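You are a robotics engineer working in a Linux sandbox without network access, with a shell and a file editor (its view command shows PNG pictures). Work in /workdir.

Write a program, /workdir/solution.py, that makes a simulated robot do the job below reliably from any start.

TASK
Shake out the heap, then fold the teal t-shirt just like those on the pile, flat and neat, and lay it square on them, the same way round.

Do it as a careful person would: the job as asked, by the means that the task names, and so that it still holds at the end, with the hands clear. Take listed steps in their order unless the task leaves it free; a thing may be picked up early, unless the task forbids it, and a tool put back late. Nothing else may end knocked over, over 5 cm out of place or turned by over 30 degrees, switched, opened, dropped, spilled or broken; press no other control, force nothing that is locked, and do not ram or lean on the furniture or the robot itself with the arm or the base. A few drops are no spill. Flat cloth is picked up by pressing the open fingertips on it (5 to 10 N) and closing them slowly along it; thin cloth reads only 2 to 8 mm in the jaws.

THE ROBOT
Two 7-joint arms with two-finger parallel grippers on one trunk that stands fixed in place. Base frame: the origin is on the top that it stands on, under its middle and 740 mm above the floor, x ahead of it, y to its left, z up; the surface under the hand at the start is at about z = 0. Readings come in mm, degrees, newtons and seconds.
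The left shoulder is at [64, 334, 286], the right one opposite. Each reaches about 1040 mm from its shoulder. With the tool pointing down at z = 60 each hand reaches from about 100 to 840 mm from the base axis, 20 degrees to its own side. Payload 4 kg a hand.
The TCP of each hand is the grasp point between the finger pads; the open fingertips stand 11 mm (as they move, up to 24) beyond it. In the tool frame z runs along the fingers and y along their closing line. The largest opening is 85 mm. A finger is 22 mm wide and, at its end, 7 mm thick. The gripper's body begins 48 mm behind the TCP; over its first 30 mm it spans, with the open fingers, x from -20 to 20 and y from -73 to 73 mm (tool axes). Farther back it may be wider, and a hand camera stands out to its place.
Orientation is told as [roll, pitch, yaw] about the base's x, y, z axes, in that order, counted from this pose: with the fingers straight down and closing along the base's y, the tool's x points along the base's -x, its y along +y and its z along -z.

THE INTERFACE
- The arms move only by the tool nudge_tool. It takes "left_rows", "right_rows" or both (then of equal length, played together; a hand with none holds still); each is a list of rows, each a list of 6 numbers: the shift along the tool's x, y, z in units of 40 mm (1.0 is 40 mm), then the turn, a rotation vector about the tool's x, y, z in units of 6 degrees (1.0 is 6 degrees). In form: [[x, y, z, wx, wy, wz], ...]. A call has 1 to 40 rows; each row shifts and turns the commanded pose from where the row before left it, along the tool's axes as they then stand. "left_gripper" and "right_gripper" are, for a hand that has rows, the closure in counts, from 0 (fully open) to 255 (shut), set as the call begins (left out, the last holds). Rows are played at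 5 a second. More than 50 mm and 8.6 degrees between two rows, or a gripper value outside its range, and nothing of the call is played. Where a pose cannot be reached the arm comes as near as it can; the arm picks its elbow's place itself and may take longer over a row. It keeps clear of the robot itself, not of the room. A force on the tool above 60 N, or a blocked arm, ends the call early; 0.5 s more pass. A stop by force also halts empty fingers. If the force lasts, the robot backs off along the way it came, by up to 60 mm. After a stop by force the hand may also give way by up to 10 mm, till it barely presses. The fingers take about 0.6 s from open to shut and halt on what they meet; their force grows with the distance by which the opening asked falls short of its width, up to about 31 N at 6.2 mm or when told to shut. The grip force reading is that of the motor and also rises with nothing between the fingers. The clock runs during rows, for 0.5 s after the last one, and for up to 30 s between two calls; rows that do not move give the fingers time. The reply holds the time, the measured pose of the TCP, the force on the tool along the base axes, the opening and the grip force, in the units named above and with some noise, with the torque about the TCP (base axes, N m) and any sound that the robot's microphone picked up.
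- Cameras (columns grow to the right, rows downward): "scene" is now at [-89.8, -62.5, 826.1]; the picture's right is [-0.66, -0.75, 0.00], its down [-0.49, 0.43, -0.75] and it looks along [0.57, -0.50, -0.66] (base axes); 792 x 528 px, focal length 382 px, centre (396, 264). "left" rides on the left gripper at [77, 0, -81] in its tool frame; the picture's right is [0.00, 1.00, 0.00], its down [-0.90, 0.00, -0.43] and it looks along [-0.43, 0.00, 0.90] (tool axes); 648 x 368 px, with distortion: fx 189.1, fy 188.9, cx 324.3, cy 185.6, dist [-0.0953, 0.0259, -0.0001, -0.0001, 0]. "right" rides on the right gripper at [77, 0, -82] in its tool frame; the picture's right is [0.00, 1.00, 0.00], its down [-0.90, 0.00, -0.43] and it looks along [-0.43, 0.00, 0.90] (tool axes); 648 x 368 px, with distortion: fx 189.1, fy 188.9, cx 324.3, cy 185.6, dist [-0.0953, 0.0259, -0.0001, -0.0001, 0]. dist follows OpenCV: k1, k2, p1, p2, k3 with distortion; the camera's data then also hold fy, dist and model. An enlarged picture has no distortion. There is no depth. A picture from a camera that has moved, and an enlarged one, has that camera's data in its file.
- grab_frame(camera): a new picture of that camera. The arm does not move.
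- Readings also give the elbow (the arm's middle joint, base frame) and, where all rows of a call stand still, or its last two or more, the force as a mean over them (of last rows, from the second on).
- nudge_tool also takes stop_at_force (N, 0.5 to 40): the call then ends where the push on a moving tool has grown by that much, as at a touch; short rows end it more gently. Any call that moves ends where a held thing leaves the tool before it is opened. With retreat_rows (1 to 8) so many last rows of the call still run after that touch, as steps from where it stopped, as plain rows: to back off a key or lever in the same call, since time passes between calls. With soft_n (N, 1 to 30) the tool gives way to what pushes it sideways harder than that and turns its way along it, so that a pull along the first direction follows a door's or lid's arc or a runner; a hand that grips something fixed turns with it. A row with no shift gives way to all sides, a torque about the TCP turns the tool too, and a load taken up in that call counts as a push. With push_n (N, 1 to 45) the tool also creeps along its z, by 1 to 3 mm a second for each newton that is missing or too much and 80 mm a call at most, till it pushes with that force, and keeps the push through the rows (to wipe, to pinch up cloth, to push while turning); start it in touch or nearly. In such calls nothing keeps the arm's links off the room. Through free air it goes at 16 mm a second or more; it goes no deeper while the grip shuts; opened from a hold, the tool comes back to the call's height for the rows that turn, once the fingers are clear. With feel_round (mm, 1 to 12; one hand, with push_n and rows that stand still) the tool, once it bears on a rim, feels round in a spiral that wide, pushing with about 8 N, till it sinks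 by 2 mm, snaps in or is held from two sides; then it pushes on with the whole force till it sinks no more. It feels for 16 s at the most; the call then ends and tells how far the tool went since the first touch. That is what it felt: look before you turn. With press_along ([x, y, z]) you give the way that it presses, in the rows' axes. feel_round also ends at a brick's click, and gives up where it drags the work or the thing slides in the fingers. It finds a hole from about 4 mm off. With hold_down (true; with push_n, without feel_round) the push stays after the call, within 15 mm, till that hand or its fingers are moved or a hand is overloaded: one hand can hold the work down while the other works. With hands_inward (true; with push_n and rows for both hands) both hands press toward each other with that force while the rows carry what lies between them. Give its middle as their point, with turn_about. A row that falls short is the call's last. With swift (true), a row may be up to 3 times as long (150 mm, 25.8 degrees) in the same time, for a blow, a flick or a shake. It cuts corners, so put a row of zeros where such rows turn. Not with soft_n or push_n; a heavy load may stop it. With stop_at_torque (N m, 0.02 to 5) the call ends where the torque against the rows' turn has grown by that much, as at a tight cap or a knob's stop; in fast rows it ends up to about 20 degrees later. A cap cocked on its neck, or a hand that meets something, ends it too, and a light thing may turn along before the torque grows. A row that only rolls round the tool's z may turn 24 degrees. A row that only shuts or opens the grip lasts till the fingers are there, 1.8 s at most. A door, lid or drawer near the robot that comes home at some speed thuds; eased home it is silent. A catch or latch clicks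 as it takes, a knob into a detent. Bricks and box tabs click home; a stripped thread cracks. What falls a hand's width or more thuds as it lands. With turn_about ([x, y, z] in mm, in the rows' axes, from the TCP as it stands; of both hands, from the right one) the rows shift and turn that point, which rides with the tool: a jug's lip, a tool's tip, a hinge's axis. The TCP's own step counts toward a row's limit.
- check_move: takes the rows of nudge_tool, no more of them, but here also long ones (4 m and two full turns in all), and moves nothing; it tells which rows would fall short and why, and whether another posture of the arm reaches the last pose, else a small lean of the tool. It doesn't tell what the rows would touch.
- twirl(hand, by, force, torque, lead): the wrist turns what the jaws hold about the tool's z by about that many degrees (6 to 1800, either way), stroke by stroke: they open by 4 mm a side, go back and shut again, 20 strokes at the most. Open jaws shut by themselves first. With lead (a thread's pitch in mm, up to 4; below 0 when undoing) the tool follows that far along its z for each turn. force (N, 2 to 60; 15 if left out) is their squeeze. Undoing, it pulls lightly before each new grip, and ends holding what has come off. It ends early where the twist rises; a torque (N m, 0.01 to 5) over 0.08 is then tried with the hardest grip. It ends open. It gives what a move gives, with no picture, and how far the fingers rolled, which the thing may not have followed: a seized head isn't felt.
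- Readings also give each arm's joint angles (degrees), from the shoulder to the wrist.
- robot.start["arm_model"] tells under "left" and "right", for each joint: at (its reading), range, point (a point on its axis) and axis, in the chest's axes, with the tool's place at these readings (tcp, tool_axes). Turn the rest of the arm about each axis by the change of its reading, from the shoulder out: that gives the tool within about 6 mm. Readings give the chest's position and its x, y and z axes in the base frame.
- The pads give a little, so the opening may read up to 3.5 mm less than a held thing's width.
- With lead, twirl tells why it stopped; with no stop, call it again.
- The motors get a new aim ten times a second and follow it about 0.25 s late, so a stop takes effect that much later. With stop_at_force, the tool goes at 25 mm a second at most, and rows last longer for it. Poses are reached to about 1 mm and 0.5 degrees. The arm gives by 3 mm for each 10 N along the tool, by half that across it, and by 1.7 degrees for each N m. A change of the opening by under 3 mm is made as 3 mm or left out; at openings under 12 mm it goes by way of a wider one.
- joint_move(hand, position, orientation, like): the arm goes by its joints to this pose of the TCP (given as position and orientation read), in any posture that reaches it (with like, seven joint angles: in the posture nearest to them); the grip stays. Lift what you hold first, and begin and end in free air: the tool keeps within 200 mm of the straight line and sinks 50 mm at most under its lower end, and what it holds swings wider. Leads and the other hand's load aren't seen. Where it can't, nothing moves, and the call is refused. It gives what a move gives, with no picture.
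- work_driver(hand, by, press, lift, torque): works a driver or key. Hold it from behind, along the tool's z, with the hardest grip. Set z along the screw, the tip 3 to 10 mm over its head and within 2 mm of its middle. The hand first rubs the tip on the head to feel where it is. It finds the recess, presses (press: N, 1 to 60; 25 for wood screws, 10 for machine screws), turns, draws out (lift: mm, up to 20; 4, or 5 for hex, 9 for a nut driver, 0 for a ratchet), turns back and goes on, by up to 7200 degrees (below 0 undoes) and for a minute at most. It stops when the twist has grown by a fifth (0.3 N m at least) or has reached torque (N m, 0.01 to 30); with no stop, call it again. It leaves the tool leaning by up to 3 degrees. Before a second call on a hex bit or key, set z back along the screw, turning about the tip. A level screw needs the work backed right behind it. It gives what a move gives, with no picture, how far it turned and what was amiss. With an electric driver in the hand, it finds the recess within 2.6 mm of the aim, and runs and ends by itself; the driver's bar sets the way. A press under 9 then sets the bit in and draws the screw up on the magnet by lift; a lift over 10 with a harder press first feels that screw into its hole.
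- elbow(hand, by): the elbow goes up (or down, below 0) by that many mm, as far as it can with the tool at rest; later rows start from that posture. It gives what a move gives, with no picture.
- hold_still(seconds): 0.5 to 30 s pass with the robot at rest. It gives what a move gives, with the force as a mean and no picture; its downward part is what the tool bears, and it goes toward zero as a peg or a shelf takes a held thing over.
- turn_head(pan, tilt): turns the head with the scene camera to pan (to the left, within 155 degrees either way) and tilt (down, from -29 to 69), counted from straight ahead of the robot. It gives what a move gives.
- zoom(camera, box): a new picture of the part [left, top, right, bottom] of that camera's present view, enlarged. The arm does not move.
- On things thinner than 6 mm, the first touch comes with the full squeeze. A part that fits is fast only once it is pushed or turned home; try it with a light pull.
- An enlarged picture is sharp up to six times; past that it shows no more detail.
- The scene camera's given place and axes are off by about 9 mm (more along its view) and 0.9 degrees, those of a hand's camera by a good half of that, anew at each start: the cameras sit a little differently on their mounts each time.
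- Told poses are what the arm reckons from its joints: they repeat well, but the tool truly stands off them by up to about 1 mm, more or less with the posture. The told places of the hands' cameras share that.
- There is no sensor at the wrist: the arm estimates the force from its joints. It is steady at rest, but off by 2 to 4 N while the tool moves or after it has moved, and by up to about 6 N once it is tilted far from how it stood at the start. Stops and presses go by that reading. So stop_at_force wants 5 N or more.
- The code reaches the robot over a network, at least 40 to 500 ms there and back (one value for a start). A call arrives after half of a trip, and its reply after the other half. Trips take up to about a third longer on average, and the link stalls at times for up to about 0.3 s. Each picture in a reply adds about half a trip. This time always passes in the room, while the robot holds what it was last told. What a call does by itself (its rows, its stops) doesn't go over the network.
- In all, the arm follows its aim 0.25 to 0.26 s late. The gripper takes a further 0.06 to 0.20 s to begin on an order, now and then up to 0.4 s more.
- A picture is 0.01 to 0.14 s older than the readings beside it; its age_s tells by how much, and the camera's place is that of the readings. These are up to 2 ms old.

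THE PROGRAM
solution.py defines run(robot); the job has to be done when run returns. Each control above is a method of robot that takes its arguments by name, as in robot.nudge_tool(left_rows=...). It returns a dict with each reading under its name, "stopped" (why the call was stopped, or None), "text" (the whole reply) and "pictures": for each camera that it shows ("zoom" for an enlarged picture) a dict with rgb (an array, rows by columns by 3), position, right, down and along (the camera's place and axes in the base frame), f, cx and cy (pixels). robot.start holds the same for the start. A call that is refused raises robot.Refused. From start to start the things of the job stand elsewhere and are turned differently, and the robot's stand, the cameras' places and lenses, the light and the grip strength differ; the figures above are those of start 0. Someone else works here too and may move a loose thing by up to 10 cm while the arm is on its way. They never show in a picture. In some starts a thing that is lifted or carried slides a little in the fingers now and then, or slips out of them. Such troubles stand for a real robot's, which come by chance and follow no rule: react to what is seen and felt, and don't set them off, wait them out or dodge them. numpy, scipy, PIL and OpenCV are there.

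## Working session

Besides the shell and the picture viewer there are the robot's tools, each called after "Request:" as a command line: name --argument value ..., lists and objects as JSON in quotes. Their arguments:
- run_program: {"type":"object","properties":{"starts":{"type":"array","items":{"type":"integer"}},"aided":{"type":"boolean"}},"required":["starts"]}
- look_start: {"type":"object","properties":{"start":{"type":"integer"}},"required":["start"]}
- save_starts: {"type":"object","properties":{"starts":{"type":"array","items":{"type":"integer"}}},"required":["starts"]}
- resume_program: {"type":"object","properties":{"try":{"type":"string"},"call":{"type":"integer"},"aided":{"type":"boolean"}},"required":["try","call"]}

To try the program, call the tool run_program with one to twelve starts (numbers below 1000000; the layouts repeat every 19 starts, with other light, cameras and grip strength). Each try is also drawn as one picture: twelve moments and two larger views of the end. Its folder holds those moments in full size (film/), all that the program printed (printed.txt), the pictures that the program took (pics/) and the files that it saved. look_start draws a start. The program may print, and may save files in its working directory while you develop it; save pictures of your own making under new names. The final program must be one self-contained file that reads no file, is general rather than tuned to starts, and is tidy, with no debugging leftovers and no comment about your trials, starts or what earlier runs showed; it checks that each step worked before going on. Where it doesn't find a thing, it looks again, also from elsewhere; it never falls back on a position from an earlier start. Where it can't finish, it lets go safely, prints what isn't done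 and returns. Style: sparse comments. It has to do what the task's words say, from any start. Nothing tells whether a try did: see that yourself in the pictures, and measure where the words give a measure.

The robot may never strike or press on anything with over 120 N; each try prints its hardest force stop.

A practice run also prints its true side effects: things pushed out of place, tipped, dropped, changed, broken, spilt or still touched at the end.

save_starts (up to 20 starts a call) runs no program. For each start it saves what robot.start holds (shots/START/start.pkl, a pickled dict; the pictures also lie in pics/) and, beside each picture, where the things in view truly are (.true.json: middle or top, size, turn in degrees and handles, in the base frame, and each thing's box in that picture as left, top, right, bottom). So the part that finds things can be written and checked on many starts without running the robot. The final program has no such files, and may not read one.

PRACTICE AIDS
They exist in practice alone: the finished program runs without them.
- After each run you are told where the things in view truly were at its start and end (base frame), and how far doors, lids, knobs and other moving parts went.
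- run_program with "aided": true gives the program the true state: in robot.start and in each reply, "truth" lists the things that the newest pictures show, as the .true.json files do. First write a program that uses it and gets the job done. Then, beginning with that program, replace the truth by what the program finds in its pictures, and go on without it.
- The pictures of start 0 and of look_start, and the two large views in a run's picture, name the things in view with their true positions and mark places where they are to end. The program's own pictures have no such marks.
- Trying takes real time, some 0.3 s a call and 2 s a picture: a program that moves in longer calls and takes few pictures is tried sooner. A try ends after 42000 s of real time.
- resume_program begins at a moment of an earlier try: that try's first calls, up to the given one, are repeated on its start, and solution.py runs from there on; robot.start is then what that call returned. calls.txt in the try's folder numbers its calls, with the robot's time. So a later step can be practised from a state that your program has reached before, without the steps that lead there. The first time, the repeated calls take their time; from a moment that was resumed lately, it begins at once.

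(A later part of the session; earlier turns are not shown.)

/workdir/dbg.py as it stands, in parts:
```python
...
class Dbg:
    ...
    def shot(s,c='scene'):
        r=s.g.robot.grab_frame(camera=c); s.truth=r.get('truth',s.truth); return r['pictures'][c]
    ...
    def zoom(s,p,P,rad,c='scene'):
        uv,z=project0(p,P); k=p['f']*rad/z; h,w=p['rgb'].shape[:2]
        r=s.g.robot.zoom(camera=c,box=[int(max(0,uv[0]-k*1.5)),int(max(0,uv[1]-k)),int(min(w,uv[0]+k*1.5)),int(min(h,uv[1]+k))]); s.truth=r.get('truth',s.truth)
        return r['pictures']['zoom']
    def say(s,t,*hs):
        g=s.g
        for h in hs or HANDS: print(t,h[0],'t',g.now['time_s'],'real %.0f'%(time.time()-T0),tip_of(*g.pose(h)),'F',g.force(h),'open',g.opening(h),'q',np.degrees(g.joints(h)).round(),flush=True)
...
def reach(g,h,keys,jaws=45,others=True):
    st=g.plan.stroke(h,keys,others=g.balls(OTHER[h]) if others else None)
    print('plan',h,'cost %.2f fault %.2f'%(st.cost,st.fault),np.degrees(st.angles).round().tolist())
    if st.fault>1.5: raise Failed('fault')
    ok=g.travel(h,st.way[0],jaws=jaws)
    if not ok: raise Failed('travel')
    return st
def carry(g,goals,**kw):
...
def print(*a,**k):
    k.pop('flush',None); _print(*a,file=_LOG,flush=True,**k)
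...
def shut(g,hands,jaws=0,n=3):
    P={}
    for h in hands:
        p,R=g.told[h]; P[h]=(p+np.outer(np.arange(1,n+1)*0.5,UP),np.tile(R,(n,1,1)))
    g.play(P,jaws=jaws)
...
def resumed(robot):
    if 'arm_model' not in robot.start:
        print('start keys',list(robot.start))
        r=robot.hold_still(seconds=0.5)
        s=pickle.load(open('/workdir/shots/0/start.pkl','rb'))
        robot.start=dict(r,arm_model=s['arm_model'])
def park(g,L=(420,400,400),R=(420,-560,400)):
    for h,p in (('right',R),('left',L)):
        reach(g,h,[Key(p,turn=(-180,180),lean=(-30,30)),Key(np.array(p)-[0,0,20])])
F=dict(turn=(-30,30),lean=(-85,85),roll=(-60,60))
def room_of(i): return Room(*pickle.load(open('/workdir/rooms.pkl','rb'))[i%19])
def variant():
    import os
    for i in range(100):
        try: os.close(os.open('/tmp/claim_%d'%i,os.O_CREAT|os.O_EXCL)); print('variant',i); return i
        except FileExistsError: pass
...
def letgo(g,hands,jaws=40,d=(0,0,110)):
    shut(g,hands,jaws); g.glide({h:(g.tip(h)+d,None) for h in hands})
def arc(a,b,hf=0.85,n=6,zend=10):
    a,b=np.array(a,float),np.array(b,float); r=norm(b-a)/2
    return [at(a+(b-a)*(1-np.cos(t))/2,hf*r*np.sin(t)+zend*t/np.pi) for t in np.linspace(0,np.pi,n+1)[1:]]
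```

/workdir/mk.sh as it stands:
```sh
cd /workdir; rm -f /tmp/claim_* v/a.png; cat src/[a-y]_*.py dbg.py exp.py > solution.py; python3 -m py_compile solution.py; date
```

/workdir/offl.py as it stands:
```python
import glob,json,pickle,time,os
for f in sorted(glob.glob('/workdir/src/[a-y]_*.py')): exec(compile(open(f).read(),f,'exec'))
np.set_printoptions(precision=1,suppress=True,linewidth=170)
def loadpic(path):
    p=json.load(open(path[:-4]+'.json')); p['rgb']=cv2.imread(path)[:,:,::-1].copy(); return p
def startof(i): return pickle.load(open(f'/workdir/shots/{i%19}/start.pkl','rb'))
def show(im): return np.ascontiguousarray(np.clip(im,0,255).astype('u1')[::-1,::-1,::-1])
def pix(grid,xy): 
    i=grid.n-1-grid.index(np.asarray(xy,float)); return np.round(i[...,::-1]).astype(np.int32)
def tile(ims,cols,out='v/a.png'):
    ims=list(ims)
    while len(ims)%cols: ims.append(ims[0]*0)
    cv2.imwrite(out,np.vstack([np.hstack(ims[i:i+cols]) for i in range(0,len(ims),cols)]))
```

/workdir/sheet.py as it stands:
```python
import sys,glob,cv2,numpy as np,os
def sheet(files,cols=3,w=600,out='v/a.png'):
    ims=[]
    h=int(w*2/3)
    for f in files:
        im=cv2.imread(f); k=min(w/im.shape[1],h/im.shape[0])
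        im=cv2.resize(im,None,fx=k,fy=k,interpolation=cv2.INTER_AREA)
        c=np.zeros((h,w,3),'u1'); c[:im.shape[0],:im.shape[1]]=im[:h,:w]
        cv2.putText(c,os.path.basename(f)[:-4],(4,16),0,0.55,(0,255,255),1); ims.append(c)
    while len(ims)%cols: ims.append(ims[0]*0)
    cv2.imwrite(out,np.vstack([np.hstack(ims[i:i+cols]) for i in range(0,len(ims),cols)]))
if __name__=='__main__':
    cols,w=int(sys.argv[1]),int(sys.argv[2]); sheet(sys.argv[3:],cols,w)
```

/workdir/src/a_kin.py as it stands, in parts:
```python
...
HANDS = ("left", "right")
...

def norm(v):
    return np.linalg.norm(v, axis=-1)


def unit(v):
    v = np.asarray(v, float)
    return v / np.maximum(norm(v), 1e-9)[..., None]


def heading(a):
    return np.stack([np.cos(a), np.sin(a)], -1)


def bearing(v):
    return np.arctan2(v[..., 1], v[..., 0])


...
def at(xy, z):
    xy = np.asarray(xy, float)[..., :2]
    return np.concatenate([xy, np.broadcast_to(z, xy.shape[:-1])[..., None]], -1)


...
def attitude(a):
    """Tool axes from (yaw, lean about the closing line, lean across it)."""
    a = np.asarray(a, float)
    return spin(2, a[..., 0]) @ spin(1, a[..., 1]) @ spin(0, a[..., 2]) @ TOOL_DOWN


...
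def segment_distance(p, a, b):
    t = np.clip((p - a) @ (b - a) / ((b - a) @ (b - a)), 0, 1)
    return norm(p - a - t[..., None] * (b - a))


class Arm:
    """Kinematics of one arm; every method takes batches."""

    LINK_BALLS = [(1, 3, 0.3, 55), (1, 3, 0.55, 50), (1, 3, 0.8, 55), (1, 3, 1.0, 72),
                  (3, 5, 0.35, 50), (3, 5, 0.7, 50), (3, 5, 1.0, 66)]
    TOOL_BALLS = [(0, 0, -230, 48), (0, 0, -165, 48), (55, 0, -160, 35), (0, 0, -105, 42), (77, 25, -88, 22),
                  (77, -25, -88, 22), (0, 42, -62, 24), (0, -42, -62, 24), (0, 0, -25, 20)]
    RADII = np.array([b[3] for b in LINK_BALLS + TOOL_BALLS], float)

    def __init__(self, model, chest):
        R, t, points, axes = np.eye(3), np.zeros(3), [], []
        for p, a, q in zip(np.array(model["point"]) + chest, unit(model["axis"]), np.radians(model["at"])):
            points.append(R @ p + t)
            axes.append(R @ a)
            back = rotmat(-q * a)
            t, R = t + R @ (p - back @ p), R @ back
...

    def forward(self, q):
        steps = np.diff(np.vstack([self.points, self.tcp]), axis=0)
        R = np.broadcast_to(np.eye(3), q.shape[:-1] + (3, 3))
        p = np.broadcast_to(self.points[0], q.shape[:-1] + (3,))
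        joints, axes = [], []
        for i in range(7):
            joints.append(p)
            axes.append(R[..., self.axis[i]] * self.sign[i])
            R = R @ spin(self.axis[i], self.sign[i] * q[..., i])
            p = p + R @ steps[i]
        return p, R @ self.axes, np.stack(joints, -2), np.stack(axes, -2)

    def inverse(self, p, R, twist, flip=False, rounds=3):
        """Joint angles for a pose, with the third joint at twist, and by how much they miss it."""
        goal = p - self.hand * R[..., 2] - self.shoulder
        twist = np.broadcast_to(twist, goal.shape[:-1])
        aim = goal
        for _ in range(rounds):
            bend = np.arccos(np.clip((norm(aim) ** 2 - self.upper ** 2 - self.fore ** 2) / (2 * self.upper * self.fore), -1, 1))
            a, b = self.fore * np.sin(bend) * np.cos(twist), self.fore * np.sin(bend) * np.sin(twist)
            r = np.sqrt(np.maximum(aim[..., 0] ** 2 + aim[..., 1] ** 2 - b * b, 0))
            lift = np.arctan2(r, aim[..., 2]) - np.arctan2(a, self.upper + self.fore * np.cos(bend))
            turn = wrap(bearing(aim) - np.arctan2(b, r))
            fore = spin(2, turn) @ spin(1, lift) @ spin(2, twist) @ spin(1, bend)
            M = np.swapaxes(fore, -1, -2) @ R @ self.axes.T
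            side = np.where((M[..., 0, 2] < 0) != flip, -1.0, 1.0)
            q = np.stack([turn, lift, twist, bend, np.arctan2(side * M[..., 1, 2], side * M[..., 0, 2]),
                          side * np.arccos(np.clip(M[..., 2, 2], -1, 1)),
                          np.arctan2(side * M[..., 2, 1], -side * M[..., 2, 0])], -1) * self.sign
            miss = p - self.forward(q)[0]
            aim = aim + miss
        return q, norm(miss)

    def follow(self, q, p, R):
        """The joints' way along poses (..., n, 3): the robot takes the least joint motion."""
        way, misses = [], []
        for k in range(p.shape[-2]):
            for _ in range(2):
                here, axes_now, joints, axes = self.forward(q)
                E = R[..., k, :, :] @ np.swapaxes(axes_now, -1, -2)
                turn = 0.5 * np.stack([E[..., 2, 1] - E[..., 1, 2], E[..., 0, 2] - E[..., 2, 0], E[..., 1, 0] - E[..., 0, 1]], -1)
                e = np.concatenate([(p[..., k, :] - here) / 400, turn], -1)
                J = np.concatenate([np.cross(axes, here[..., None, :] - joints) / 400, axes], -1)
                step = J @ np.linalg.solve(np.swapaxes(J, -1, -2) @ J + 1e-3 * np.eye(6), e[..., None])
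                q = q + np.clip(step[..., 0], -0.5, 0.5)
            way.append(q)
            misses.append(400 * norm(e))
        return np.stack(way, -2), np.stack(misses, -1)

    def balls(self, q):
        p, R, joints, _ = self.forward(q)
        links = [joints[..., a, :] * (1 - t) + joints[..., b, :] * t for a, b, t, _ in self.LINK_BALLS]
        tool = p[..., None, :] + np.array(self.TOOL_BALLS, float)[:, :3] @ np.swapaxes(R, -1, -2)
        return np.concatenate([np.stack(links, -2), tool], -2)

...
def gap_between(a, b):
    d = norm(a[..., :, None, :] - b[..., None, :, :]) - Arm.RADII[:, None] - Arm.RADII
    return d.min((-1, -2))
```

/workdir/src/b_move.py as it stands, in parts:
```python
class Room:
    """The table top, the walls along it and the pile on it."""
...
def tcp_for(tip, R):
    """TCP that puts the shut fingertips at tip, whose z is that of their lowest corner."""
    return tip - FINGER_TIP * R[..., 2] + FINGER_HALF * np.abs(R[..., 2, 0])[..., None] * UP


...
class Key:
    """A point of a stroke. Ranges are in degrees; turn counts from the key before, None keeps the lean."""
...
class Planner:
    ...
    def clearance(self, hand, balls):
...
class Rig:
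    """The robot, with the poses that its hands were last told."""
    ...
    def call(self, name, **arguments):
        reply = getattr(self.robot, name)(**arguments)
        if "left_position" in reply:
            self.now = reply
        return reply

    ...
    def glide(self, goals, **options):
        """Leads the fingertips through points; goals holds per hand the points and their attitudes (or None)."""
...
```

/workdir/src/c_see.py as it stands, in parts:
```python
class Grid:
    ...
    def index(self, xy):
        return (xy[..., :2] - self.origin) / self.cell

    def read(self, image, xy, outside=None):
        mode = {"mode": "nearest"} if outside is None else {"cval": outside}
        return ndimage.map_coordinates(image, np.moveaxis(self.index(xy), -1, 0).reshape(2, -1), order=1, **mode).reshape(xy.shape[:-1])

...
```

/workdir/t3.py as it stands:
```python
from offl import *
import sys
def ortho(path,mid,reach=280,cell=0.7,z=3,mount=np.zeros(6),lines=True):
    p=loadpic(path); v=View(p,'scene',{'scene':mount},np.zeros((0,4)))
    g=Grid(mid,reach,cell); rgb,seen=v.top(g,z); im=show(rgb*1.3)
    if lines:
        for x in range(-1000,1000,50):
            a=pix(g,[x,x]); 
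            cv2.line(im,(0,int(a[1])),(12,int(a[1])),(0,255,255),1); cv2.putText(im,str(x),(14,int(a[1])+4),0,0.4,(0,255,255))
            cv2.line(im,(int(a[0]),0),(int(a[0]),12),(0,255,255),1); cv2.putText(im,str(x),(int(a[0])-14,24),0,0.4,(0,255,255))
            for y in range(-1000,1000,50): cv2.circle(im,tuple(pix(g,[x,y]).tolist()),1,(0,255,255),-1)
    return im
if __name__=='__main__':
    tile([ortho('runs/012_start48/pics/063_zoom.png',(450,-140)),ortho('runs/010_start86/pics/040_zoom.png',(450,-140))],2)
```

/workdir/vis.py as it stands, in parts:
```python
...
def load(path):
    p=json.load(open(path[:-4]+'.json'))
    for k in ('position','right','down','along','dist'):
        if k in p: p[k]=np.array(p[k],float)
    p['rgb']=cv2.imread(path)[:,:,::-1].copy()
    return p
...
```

```bash
cd /workdir; cat runs/020_*/log.txt | cut -c1-420; grep hold runs/020_*/calls.txt | tail -1; python3 -c "
from t3 import *
f=sorted(glob.glob('runs/020_start48/pics/*_zoom.png'))[-1]
tile([ortho(f,(500,-150),185,0.7,z=15),cv2.imread(f)[:,130:658]],2)"
```

```text
variant 0
plan right cost 0.10 fault 0.00 [[268.0, -11.0, -14.0], [268.0, -11.0, -14.0]]
plan left cost 0.58 fault 0.00 [[268.0, -34.0, 0.0], [268.0, -34.0, 0.0]]
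shut l t 305.5 real 36 [215.6 -84.2   2.7] F [0.2 2.6 4.3] open 2.8 q [  33.   47.  -29.  138.    3.  -27. -140.]
shut r t 305.5 real 36 [ 214.  -218.     4.6] F [-1.8  1.  10.3] open 2.5 q [ 35.  34.  -1. 135.   1.  28.  49.]
over l t 309.6 real 78 [582.4 -96.8  21.3] F [-2.2 -0.2 -1.4] open 2.8 q [   4.   64.  -43.   79.   14.   30. -122.]
over r t 309.6 real 78 [ 583.2 -231.2   24.1] F [ 1.5  0.8 -2.8] open 2.5 q [20. 50.  7. 81.  6. 55. 66.]
plan right cost 0.00 fault 0.00 [[110.0, -0.0, 0.0], [110.0, -0.0, 0.0]]
plan left cost 0.00 fault 0.00 [[166.0, -0.0, 0.0], [166.0, -0.0, 0.0]]
[{'name': 'teal t-shirt', 'centre': [504.0, -157.0, 14.0], 'corners': [[623.0, -85.0, 5.0], [419.0, -61.0, 18.0], [401.0, -245.0, 18.0], [592.0, -255.0, 26.0]], 'top_z': 42.0, 'own_corners': [[598.0, -219.0, 20.0], [607.0, -142.0, 11.0], [557.0, -133.0, 9.0], [545.0, -169.0, 26.0]], 'lies_open': 0.28, 'neck': [620.0, -153.0, 2.0]}]
still r t 329.7 real 122 [ 520.  -499.9  400. ] F [ 0.1 -0.2 -4.5] open 45.3 q [-19.  26.   3.  52.  -2. 102. -49.]
142 329.7 s hold_still
```

View /workdir/v/a.png

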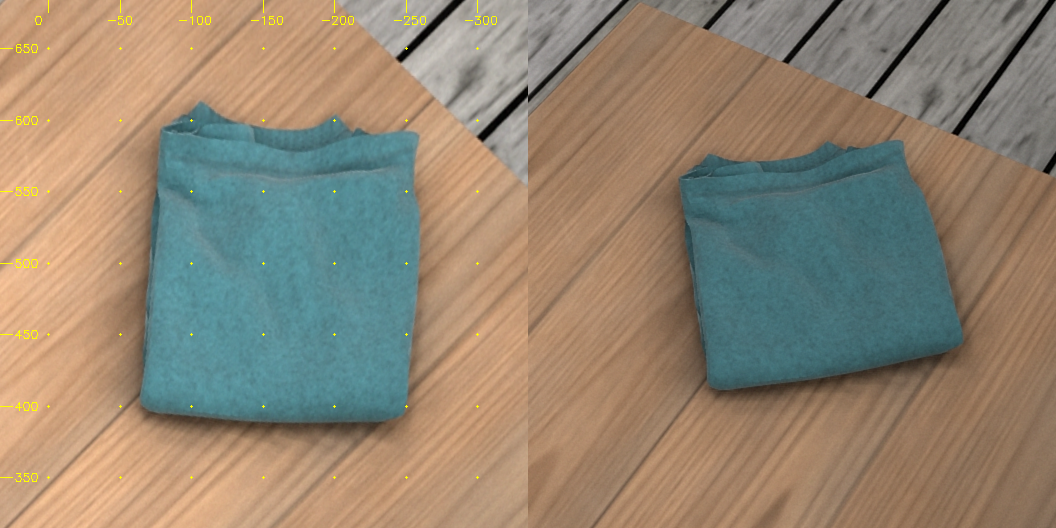

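```bash
cd /workdir && cat > exp.py <<'E'
def run(robot):
    resumed(robot); V=variant()
    g=Rig(robot); d=Dbg(g); g.plan.room=room_of(10)
    T=dict(turn=(-1,1),roll=(-5,5))
    up=[(585,50),(520,160),(500,250),(560,265)]; down=[(555,215),(520,170),(430,90),(350,14)]; out=-1
    if V==0: A={'right':np.array([592.,-160])}
    if V==1:
        A={'right':np.array([412.,-155])}; up=[(420,50),(480,160),(480,250),(390,265)]; down=[(395,215),(430,170),(520,90),(600,14)]; out=1
    if V==2: A={'right':np.array([588.,-218]),'left':np.array([596.,-104])}
    for h in A:
        reach(g,h,[Key(at(A[h],110),turn=86,lean=0 if V<2 else ((15,30) if h=='left' else (-20,-10))),Key(at(A[h],0))],jaws=54)
    g.glide({h:(at(A[h],1),None) for h in A}); d.say('down'); shut(g,list(A)); d.say('shut')
    carry(g,{h:[Key([x,A[h][1],z],**T) for x,z in up] for h in A},speed=180); d.say('up')
    p=d.shot(); d.zoom(p,[up[-1][0],-155,170],160)
    carry(g,{h:[Key([x,A[h][1],z],**T) for x,z in down] for h in A},speed=150)
    letgo(g,list(A),30,(25*out,0,100))
    park(g,R=(520,-500,400))
    p=d.shot(); d.zoom(p,[470,-150,0],170); print([t for t in d.truth if 'teal' in t['name']])
    g.call('hold_still',seconds=1)
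E
sh mk.sh
```

```text
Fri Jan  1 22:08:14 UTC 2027
```

Request:
resume_program --try "020_start48" --call 142 --aided true

```text
start 48: the program ran to its end; ended at 357 s after 15 calls; force stops 0; side effects: none; picture: runs/021_start48/film.png
truly, at the start (base frame, mm): teal t-shirt middle [485.0, -241.0, 32.0], its own corners (two of the hem, then the upper outer ends) [[545.0, -188.0, 1.0], [492.0, -239.0, 1.0], [387.0, -190.0, 1.0], [574.0, -269.0, 1.0]], the middle of its top edge [403.0, -271.0, 5.0], 20% lying open
truly, at the end (base frame, mm): teal t-shirt middle [489.0, -156.0, 14.0], its own corners (two of the hem, then the upper outer ends) [[424.0, -123.0, 33.0], [452.0, -104.0, 47.0], [581.0, -134.0, 10.0], [567.0, -168.0, 22.0]], the middle of its top edge [642.0, -158.0, 2.0], 33% lying open
```

Request:
resume_program --try "020_start48" --call 142 --aided true

```text
start 48: the program ran to its end; ended at 354 s after 14 calls; force stops 0; side effects: none; picture: runs/022_start48/film.png
truly, at the start (base frame, mm): teal t-shirt middle [485.0, -241.0, 32.0], its own corners (two of the hem, then the upper outer ends) [[545.0, -188.0, 1.0], [492.0, -239.0, 1.0], [387.0, -190.0, 1.0], [574.0, -269.0, 1.0]], the middle of its top edge [403.0, -271.0, 5.0], 20% lying open
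truly, at the end (base frame, mm): teal t-shirt middle [514.0, -147.0, 18.0], its own corners (two of the hem, then the upper outer ends) [[466.0, -165.0, 4.0], [470.0, -135.0, 9.0], [467.0, -132.0, 11.0], [430.0, -188.0, 3.0]], the middle of its top edge [405.0, -131.0, 2.0], 26% lying open
```

Request:
resume_program --try "020_start48" --call 142 --aided true

```text
start 48: the program ran to its end; ended at 367 s after 18 calls; force stops 0; side effects: none; picture: runs/023_start48/film.png
truly, at the start (base frame, mm): teal t-shirt middle [485.0, -241.0, 32.0], its own corners (two of the hem, then the upper outer ends) [[545.0, -188.0, 1.0], [492.0, -239.0, 1.0], [387.0, -190.0, 1.0], [574.0, -269.0, 1.0]], the middle of its top edge [403.0, -271.0, 5.0], 20% lying open
truly, at the end (base frame, mm): teal t-shirt middle [426.0, -164.0, 15.0], its own corners (two of the hem, then the upper outer ends) [[328.0, -215.0, 18.0], [306.0, -145.0, 22.0], [395.0, -136.0, 9.0], [415.0, -176.0, 5.0]], the middle of its top edge [336.0, -161.0, 10.0], 27% lying open
```

```bash
cd /workdir; cat runs/02[123]_*/log.txt | grep -v '^plan.*fault 0.00' | cut -c1-260; python3 sheet.py 2 600 runs/02[123]_*/pics/*zoom.png
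```

```text
variant 0
down l t 334.5 real 147 [420.3 399.9 399.3] F [-0.5  0.6 -0.6] open 45.0 q [-12.   7.  -1.  77.   0.  96.  25.]
down r t 334.5 real 147 [ 591.3 -161.3    2.2] F [2.  1.3 4.9] open 54.9 q [  19.   51.    3.   81.   -4.   48. -109.]
shut l t 336.2 real 168 [420.3 400.1 399.2] F [-0.4  0.6 -0.5] open 45.0 q [-12.   7.  -1.  77.   0.  96.  25.]
shut r t 336.2 real 168 [ 591.5 -160.6    5.9] F [-0.3 -0.7  4.9] open 3.7 q [  19.   51.    3.   82.   -4.   48. -109.]
up l t 339.1 real 197 [420.3 399.9 399.3] F [-0.5  0.7 -0.6] open 45.0 q [-12.   7.  -1.  77.   0.  96.  25.]
up r t 339.1 real 197 [ 559.9 -161.8  264. ] F [ 0.9 -0.6 -2.9] open 3.7 q [  21.   32.    4.   67.   -2.   82. -111.]
[{'name': 'teal t-shirt', 'centre': [489.0, -156.0, 14.0], 'corners': [[650.0, -90.0, 5.0], [359.0, -118.0, 11.0], [334.0, -182.0, 15.0], [619.0, -239.0, 13.0]], 'top_z': 59.0, 'own_corners': [[424.0, -123.0, 33.0], [452.0, -104.0, 47.0], [581.0, -134.0, 10.0]
variant 1
down l t 333.7 real 9 [420.3 399.9 399.3] F [-0.5  0.9 -0.5] open 45.0 q [-12.   7.  -1.  77.   0.  96.  25.]
down r t 333.7 real 9 [ 410.5 -155.8    1.2] F [-0.4 -0.5 -0.5] open 54.2 q [  26.   38.   -0.  117.    0.   26. -121.]
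shut l t 335.3 real 32 [420.4 400.1 399.2] F [-0.6  0.9 -0.6] open 45.0 q [-12.   7.  -1.  77.   0.  96.  25.]
shut r t 335.3 real 32 [ 412.3 -155.9    4.8] F [2.4 0.7 2.2] open 4.7 q [  26.   37.   -0.  117.    0.   26. -121.]
up l t 338.2 real 72 [420.4 400.  399.1] F [-0.6  0.9 -0.6] open 45.0 q [-12.   7.  -1.  77.   0.  96.  25.]
up r t 338.2 real 72 [ 389.2 -155.7  264.9] F [ 0.6  1.2 -3. ] open 4.3 q [  26.   10.   -2.   98.    0.   71. -123.]
[{'name': 'teal t-shirt', 'centre': [514.0, -147.0, 18.0], 'corners': [[617.0, -68.0, 32.0], [395.0, -68.0, 1.0], [398.0, -204.0, 9.0], [579.0, -224.0, 23.0]], 'top_z': 48.0, 'own_corners': [[466.0, -165.0, 4.0], [470.0, -135.0, 9.0], [467.0, -132.0, 11.0], [4
variant 2
down l t 344.2 real 20 [ 597.1 -104.6    2.5] F [-2.5  2.8  2.2] open 53.9 q [  29.   62.   -6.   60.  -15.   51. -109.]
down r t 344.2 real 20 [ 587.9 -217.8    3.1] F [-0.6 -2.9  6.3] open 55.2 q [ 3. 49. -5. 89. -9. 42. 87.]
shut l t 346.8 real 76 [ 596.7 -105.4    6. ] F [-1.1  1.6  2.9] open 5.9 q [  29.   61.   -6.   60.  -15.   51. -108.]
shut r t 346.8 real 76 [ 589.6 -217.8    7.5] F [ 0.4 -1.9  8.4] open 6.8 q [ 2. 48. -5. 89. -9. 41. 87.]
up l t 349.9 real 130 [ 560.6 -104.1  264.8] F [-2.4  1.6 -3.3] open 5.6 q [  31.   45.   -3.   44.  -14.   83. -118.]
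up r t 349.9 real 130 [ 559.6 -218.7  264.9] F [ 0.1  0.5 -1.5] open 4.7 q [ 3. 26. -4. 76. -8. 75. 80.]
[{'name': 'teal t-shirt', 'centre': [426.0, -164.0, 15.0], 'corners': [[511.0, -73.0, 14.0], [306.0, -74.0, 11.0], [311.0, -253.0, 7.0], [499.0, -247.0, 16.0]], 'top_z': 46.0, 'own_corners': [[328.0, -215.0, 18.0], [306.0, -145.0, 22.0], [395.0, -136.0, 9.0], 
```

View /workdir/v/a.png

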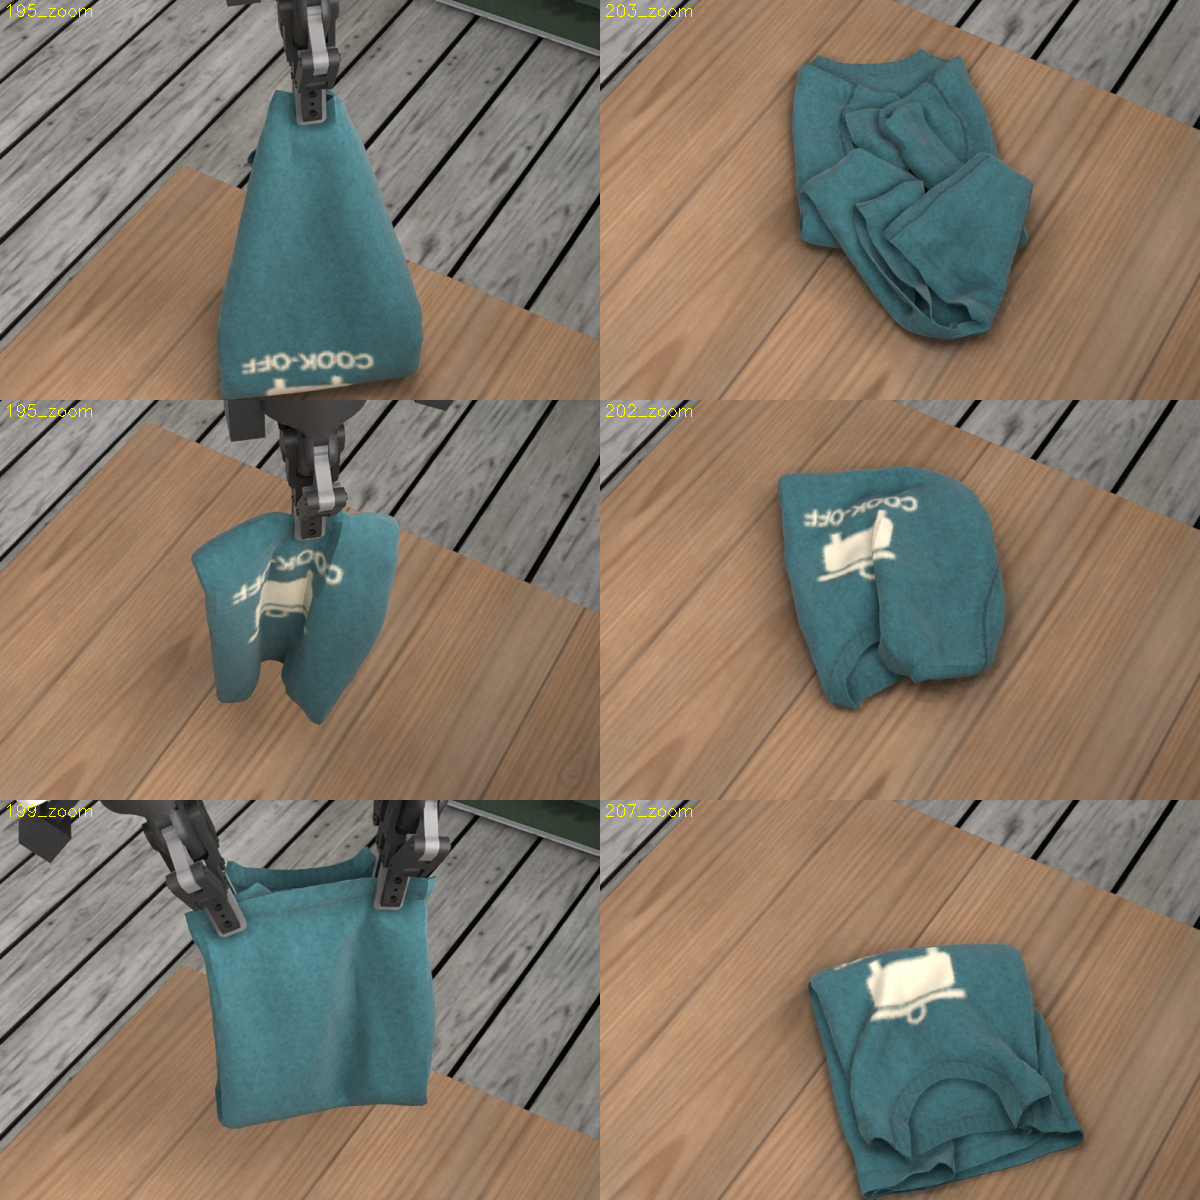

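```bash
cd /workdir && python3 -c "
from t3 import *
f=sorted(glob.glob('runs/018_start48/pics/*_scene.png'))[-1]
tile([ortho(f,(200,120),260,0.8,z=42)],1)"
```

```text
(no output)
```

View /workdir/v/a.png

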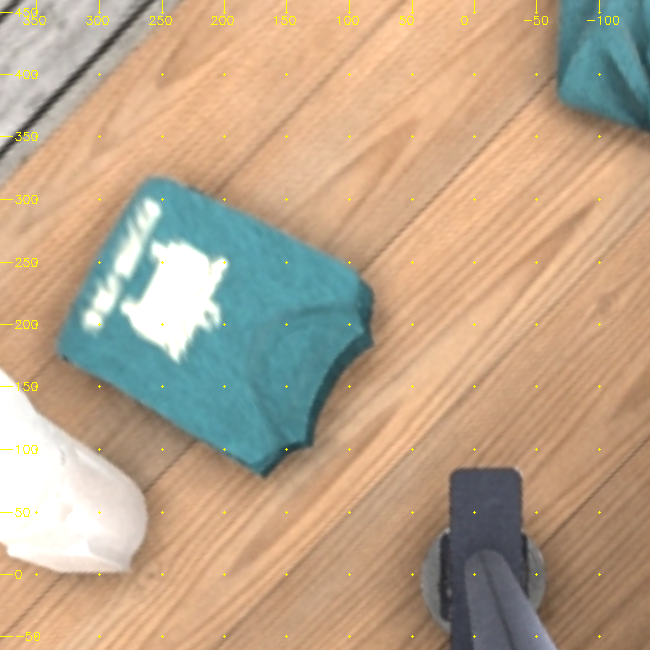

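```bash
cd /workdir && cat > exp.py <<'E'
def run(robot):
    resumed(robot); V=variant()
    g=Rig(robot); d=Dbg(g); g.plan.room=room_of(10)
    T=dict(turn=(-1,1),roll=(-5,5))
    A={'right':np.array([406.,-226]),'left':np.array([412.,-88])}; up=[(420,50),(480,160),(480,250),(390,255)]; down=[(392,215),(420,170),(510,90),(595,16)]; out=1
    for h in A:
        reach(g,h,[Key(at(A[h],110),turn=87,lean=((15,30) if h=='left' else (-15,-8))),Key(at(A[h],0))],jaws=40)
    g.glide({h:(at(A[h],1),None) for h in A}); d.say('down'); shut(g,list(A)); d.say('shut')
    carry(g,{h:[Key([x+A[h][0]-409,A[h][1],z],**T) for x,z in up] for h in A},speed=180); d.say('up')
    p=d.shot(); d.zoom(p,[up[-1][0],-155,170],160)
    carry(g,{h:[Key([x+A[h][0]-409,A[h][1],z],**T) for x,z in down] for h in A},speed=150)
    letgo(g,list(A),30,(20*out,0,100))
    park(g,R=(520,-500,400))
    p=d.shot(); d.zoom(p,[500,-150,0],170); print([t for t in d.truth if 'teal' in t['name']])
    g.call('hold_still',seconds=1)
E
sh mk.sh
```

```text
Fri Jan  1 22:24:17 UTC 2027
```

Request:
resume_program --try "020_start48" --call 142 --aided true

```text
start 48: the program ran to its end; ended at 359 s after 15 calls; force stops 0; side effects: none; picture: runs/024_start48/film.png
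truly, at the start (base frame, mm): teal t-shirt middle [485.0, -241.0, 32.0], its own corners (two of the hem, then the upper outer ends) [[545.0, -188.0, 1.0], [492.0, -239.0, 1.0], [387.0, -190.0, 1.0], [574.0, -269.0, 1.0]], the middle of its top edge [403.0, -271.0, 5.0], 20% lying open
truly, at the end (base frame, mm): teal t-shirt middle [507.0, -148.0, 14.0], its own corners (two of the hem, then the upper outer ends) [[430.0, -247.0, 11.0], [449.0, -63.0, 11.0], [446.0, -119.0, 7.0], [439.0, -181.0, 3.0]], the middle of its top edge [394.0, -117.0, 3.0], 31% lying open
```

```bash
cd /workdir; cat runs/024_*/log.txt | grep -v '^plan.*fault 0.00' | cut -c1-260; tail -1 runs/024_*/calls.txt; python3 -c "
from t3 import *
F=sorted(glob.glob('runs/024_start48/pics/*_zoom.png')); f=F[-1]
tile([cv2.imread(F[0])[:,130:658],ortho(f,(500,-150),185,0.7,z=15),cv2.imread(f)[:,130:658]],3)"
```

```text
variant 0
down l t 337.1 real 15 [412.3 -89.2   4.4] F [-0.3  1.9  6.2] open 40.3 q [  43.   45.   -0.   98.  -24.   29. -109.]
down r t 337.1 real 15 [ 405.4 -226.8    3.8] F [ 1.  -0.4  4.4] open 41.5 q [  6.  35.  -5. 125. -15.  18. -89.]
shut l t 338.7 real 64 [414.5 -89.8   6.7] F [0.5 1.8 5.9] open 5.6 q [  43.   45.   -0.   98.  -24.   29. -109.]
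shut r t 338.7 real 64 [ 407.  -227.3    6.9] F [ 1.4 -1.   8.7] open 4.7 q [  6.  35.  -5. 125. -15.  19. -89.]
up l t 342.4 real 138 [393.4 -88.2 257.1] F [-0.6  0.7 -1.9] open 5.3 q [  49.   24.    7.   83.  -16.   64. -124.]
up r t 342.4 real 138 [ 386.4 -226.4  255.2] F [-0.5 -1.6 -1.7] open 4.3 q [  9.   6.  -1. 106.  -8.  68. -99.]
[{'name': 'teal t-shirt', 'centre': [507.0, -148.0, 14.0], 'corners': [[607.0, -67.0, 23.0], [396.0, -49.0, 8.0], [390.0, -220.0, 1.0], [597.0, -244.0, 11.0]], 'top_z': 35.0, 'own_corners': [[430.0, -247.0, 11.0], [449.0, -63.0, 11.0], [446.0, -119.0, 7.0], [4
157 358.6 s hold_still
```

View /workdir/v/a.png

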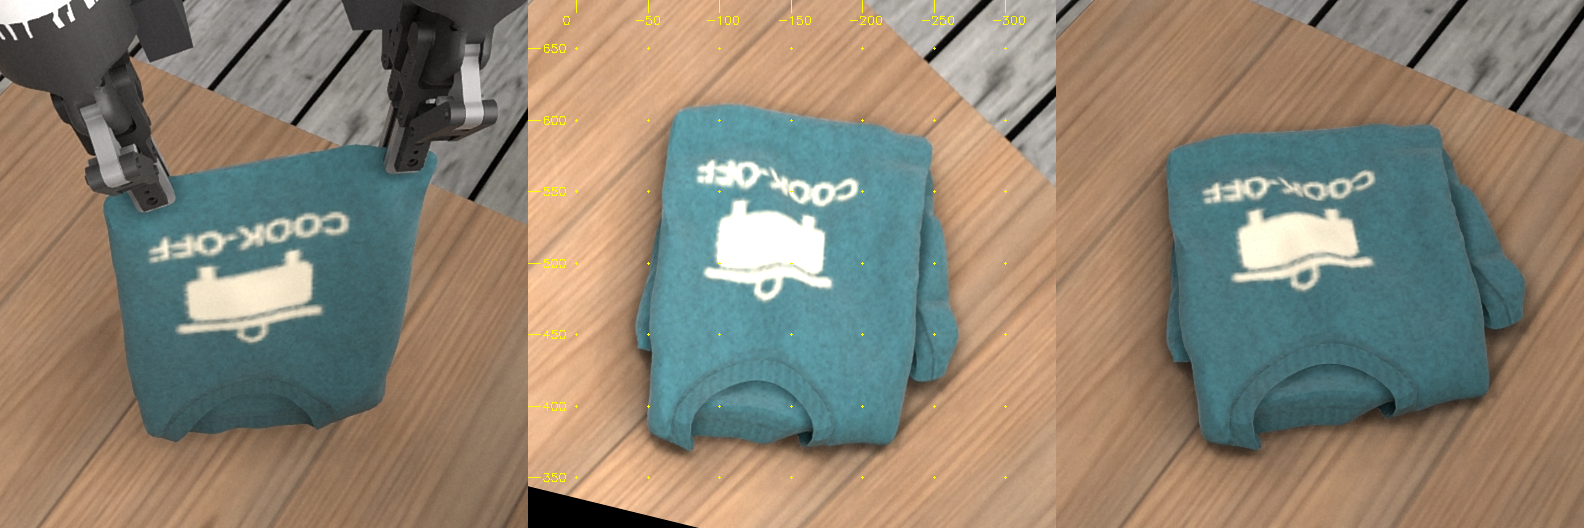

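```bash
cd /workdir && cat > exp.py <<'E'
def run(robot):
    resumed(robot); V=variant()
    g=Rig(robot); d=Dbg(g); g.plan.room=room_of(10)
    u=heading(np.radians(-2))
    A={'left':np.array([618.,-104]),'right':np.array([604.,-226])}
    B={'left':np.array([245.,-88]),'right':np.array([238.,-212])}
    reach(g,'right',[Key(at(A['right'],110),turn=86,lean=(0,3)),Key(at(A['right'],0))],jaws=40)
    reach(g,'left',[Key(at(A['left'],110),turn=86,lean=(30,40)),Key(at(A['left'],0))],jaws=40)
    g.glide({h:(at(A[h],0),None) for h in HANDS}); shut(g,HANDS); d.say('shut')
    T=dict(turn=(-1,1),roll=(-14,14))
    K={h:[Key(q,**T) for q in arc(A[h],B[h],hf=0.75,zend=18)] for h in HANDS}
    carry(g,K,speed=180); d.say('over')
    letgo(g,HANDS,25,at(-u*15,100))
    park(g,R=(520,-500,400))
    p=d.shot(); d.zoom(p,[330,-150,0],170); print([t for t in d.truth if 'teal' in t['name']])
    g.call('hold_still',seconds=1); d.say('still','right')
E
sh mk.sh
```

```text
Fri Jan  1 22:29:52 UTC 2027
```

Request:
resume_program --try "017_start48" --call 126 --aided true

```text
start 48: the program ran to its end; ended at 327 s after 15 calls; force stops 0; side effects: none; picture: runs/025_start48/film.png
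truly, at the start (base frame, mm): teal t-shirt middle [485.0, -241.0, 32.0], its own corners (two of the hem, then the upper outer ends) [[545.0, -188.0, 1.0], [492.0, -239.0, 1.0], [387.0, -190.0, 1.0], [574.0, -269.0, 1.0]], the middle of its top edge [403.0, -271.0, 5.0], 20% lying open
truly, at the end (base frame, mm): teal t-shirt middle [310.0, -152.0, 15.0], its own corners (two of the hem, then the upper outer ends) [[230.0, -194.0, 9.0], [232.0, -142.0, 16.0], [275.0, -82.0, 9.0], [320.0, -196.0, 5.0]], the middle of its top edge [246.0, -140.0, 38.0], 25% lying open
```

```bash
cd /workdir; cat runs/025_*/log.txt | grep -v '^plan.*fault 0.00' | cut -c1-260; tail -1 runs/025_*/calls.txt; python3 -c "
from t3 import *
F=sorted(glob.glob('runs/025_start48/pics/*_zoom.png')); f=F[-1]
tile([ortho(f,(330,-150),185,0.7,z=15),cv2.imread(f)[:,130:658]],2)"
```

```text
variant 0
shut l t 304.4 real 69 [ 617.3 -104.2    2.4] F [-1.8  1.1  2.7] open 3.7 q [ 21.  63.  -9.  63. -28.  47. -92.]
shut r t 304.4 real 69 [ 605.2 -225.5    5.2] F [-1.2  0.6  6.7] open 4.7 q [10. 51. -1. 82.  1. 47. 74.]
over l t 308.6 real 174 [244.1 -87.7  19.1] F [-2.1  0.7  0.8] open 3.7 q [ 22.  46. -30. 119. -45.  15. -83.]
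over r t 308.6 real 174 [ 237.6 -211.6   18.3] F [ 0.9  0.8 -1.1] open 4.3 q [ 18.  31.  -8. 136.  -5.  25.  66.]
[{'name': 'teal t-shirt', 'centre': [310.0, -152.0, 15.0], 'corners': [[401.0, -63.0, 17.0], [211.0, -75.0, 33.0], [227.0, -244.0, 2.0], [401.0, -249.0, 22.0]], 'top_z': 62.0, 'own_corners': [[230.0, -194.0, 9.0], [232.0, -142.0, 16.0], [275.0, -82.0, 9.0], [3
still r t 326.6 real 243 [ 519.4 -499.2  400.5] F [ 1.4 -0.1 -3.7] open 45.6 q [-19.  26.   3.  52.  -2. 103. 115.]
141 326.6 s hold_still
```

View /workdir/v/a.png

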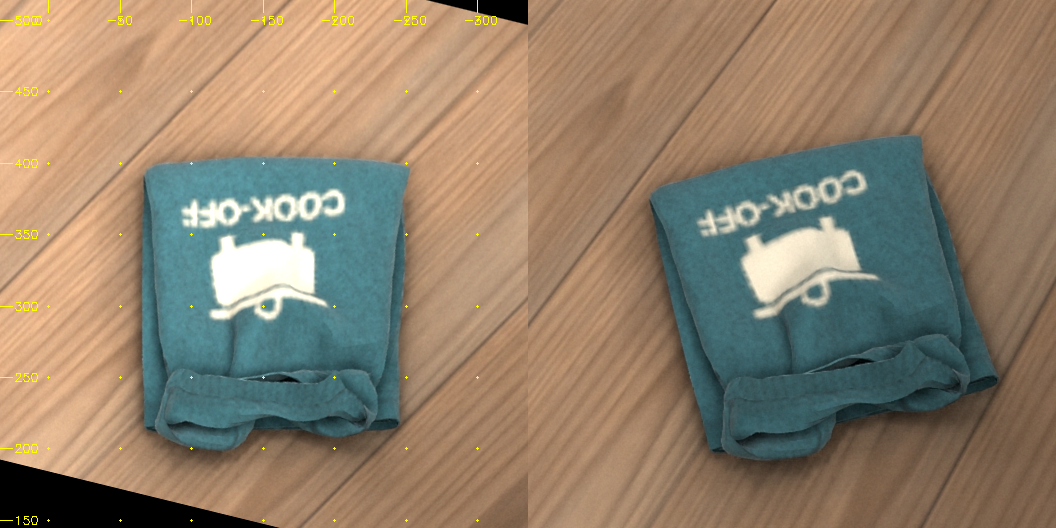

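```bash
cd /workdir && mkdir -p old && cp src/*.py dbg.py old/ && python3 - <<'E'
s=open('src/a_kin.py').read()
s=s.replace('''def norm(v):
    return np.linalg.norm(v, axis=-1)
''','''def norm(v):
    v = np.asarray(v)
    return np.sqrt(np.einsum("...i,...i->...", v, v))


def cross(a, b):
    return a[..., [1, 2, 0]] * b[..., [2, 0, 1]] - a[..., [2, 0, 1]] * b[..., [1, 2, 0]]


def dot(a, b):
    return (a * b).sum(-1)


def excess(value, scale):
    return (np.maximum(value, 0) / scale) ** 2
''')
s=s.replace('''    t = np.clip((p - a) @ (b - a) / ((b - a) @ (b - a)), 0, 1)
    return norm(p - a - t[..., None] * (b - a))''','''    p, b = p - a, b - a
    t = np.clip(np.einsum("...i,...i->...", p, b) / np.maximum(dot(b, b), 1e-9), 0, 1)
    return norm(p - t[..., None] * b)''')
a=s.index("    def forward(self, q):"); b=s.index("    def inverse(")
s=s[:a]+'''    def forward(self, q):
        """TCP, tool axes, and the joints' places and axes."""
        steps = np.diff(np.vstack([self.points, self.tcp]), axis=0)
        cos, sin = np.cos(q)[..., None], np.sin(self.sign * q)[..., None]
        frame = [np.broadcast_to(e, q.shape[:-1] + (3,)) for e in np.eye(3)]
        p = np.broadcast_to(self.points[0], q.shape[:-1] + (3,))
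        joints, axes = [], []
        for k, axis in enumerate(self.axis):
            joints.append(p)
            axes.append(frame[axis] * self.sign[k])
            i, j, c, s = (axis + 1) % 3, (axis + 2) % 3, cos[..., k, :], sin[..., k, :]
            frame[i], frame[j] = c * frame[i] + s * frame[j], c * frame[j] - s * frame[i]
            p = p + sum(e * step for e, step in zip(frame, steps[k]) if abs(step) > 0.3)
        return p, np.stack(frame, -1) @ self.axes, np.stack(joints, -2), np.stack(axes, -2)

'''+s[b:]
a=s.index("    def follow(self"); b=s.index("    def balls(self")
s=s[:a]+'''    def follow(self, q, p, R):
        """The joints' way along poses (..., n, 3): the robot takes the least joint motion."""
        way = []
        for k in range(p.shape[-2]):
            here, frame, joints, axes = self.forward(q)
            turn = 0.5 * cross(np.swapaxes(frame, -1, -2), np.swapaxes(R[..., k, :, :], -1, -2)).sum(-2)
            e = np.concatenate([(p[..., k, :] - here) / 400, turn], -1)
            J = np.concatenate([cross(axes, here[..., None, :] - joints) / 400, axes], -1)
            step = J @ np.linalg.solve(np.swapaxes(J, -1, -2) @ J + 5e-4 * np.eye(6), e[..., None])
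            q = q + np.clip(step[..., 0], -0.5, 0.5)
            way.append(q)
        way = np.stack(way, -2)
        return way, norm(self.forward(way)[0] - p)

'''+s[b:]
s=s.replace('''    d = norm(a[..., :, None, :] - b[..., None, :, :]) - Arm.RADII[:, None] - Arm.RADII
    return d.min((-1, -2))''','''    square = dot(a, a)[..., :, None] + dot(b, b)[..., None, :] - 2 * a @ np.swapaxes(b, -1, -2)
    return (np.sqrt(np.abs(square)) - Arm.RADII[:, None] - Arm.RADII).min((-1, -2))''')
s=s.replace("return np.concatenate([np.stack(links, -2), tool], -2)","return np.concatenate([np.stack(links, -2), tool], -2).astype(np.float32)")
s=s.replace("RADII = np.array([b[3] for b in LINK_BALLS + TOOL_BALLS], float)","RADII = np.array([b[3] for b in LINK_BALLS + TOOL_BALLS], np.float32)")
open('src/a_kin.py','w').write(s)
E
cat > t4.py <<'E'
from offl import *
P=Planner(startof(0)); arm=P.arms['left']; P.room=Room(*pickle.load(open('rooms.pkl','rb'))[0])
B=200
tips=np.linspace([500,0,0],[300,100,400],25)[None].repeat(B,0); R=attitude(np.zeros((B,25,3))); p=tcp_for(tips,R)
q,_=arm.inverse(p[:,0],R[:,0],0.0)
t=time.time(); way,miss=arm.follow(q,p,R); print(time.time()-t,miss[0].round(1))
t=time.time(); b=arm.balls(way); print(time.time()-t)
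t=time.time(); P.clearance('left',b); print(time.time()-t)
t=time.time(); gap_between(b,b[0]); print(time.time()-t)
print(arm.points,arm.tcp)
E
python3 t4.py; python3 -c "import numpy,scipy,cv2;print(numpy.__version__,scipy.__version__,cv2.__version__)"; nproc; env | grep -i thread
```

```text
0.01766800880432129 [0.  0.4 0.4 0.4 0.4 0.4 0.4 0.4 0.4 0.4 0.4 0.4 0.4 0.4 0.4 0.4 0.4 0.4 0.4 0.4 0.4 0.4 0.4 0.4 0.5]
0.006119251251220703
0.025670289993286133
0.01802372932434082
[[  59.8  329.8  157.3]
 [  59.7  335.2  285.6]
 [  59.8  341.6  496.1]
 [  59.7  335.2  706.4]
 [  59.8  328.7  914.8]
 [  59.7  328.6 1020.8]
 [  59.7  328.4 1188.3]] [  59.8  328.5 1330.3]
2.3.5 1.16.1 4.12.0
2
```

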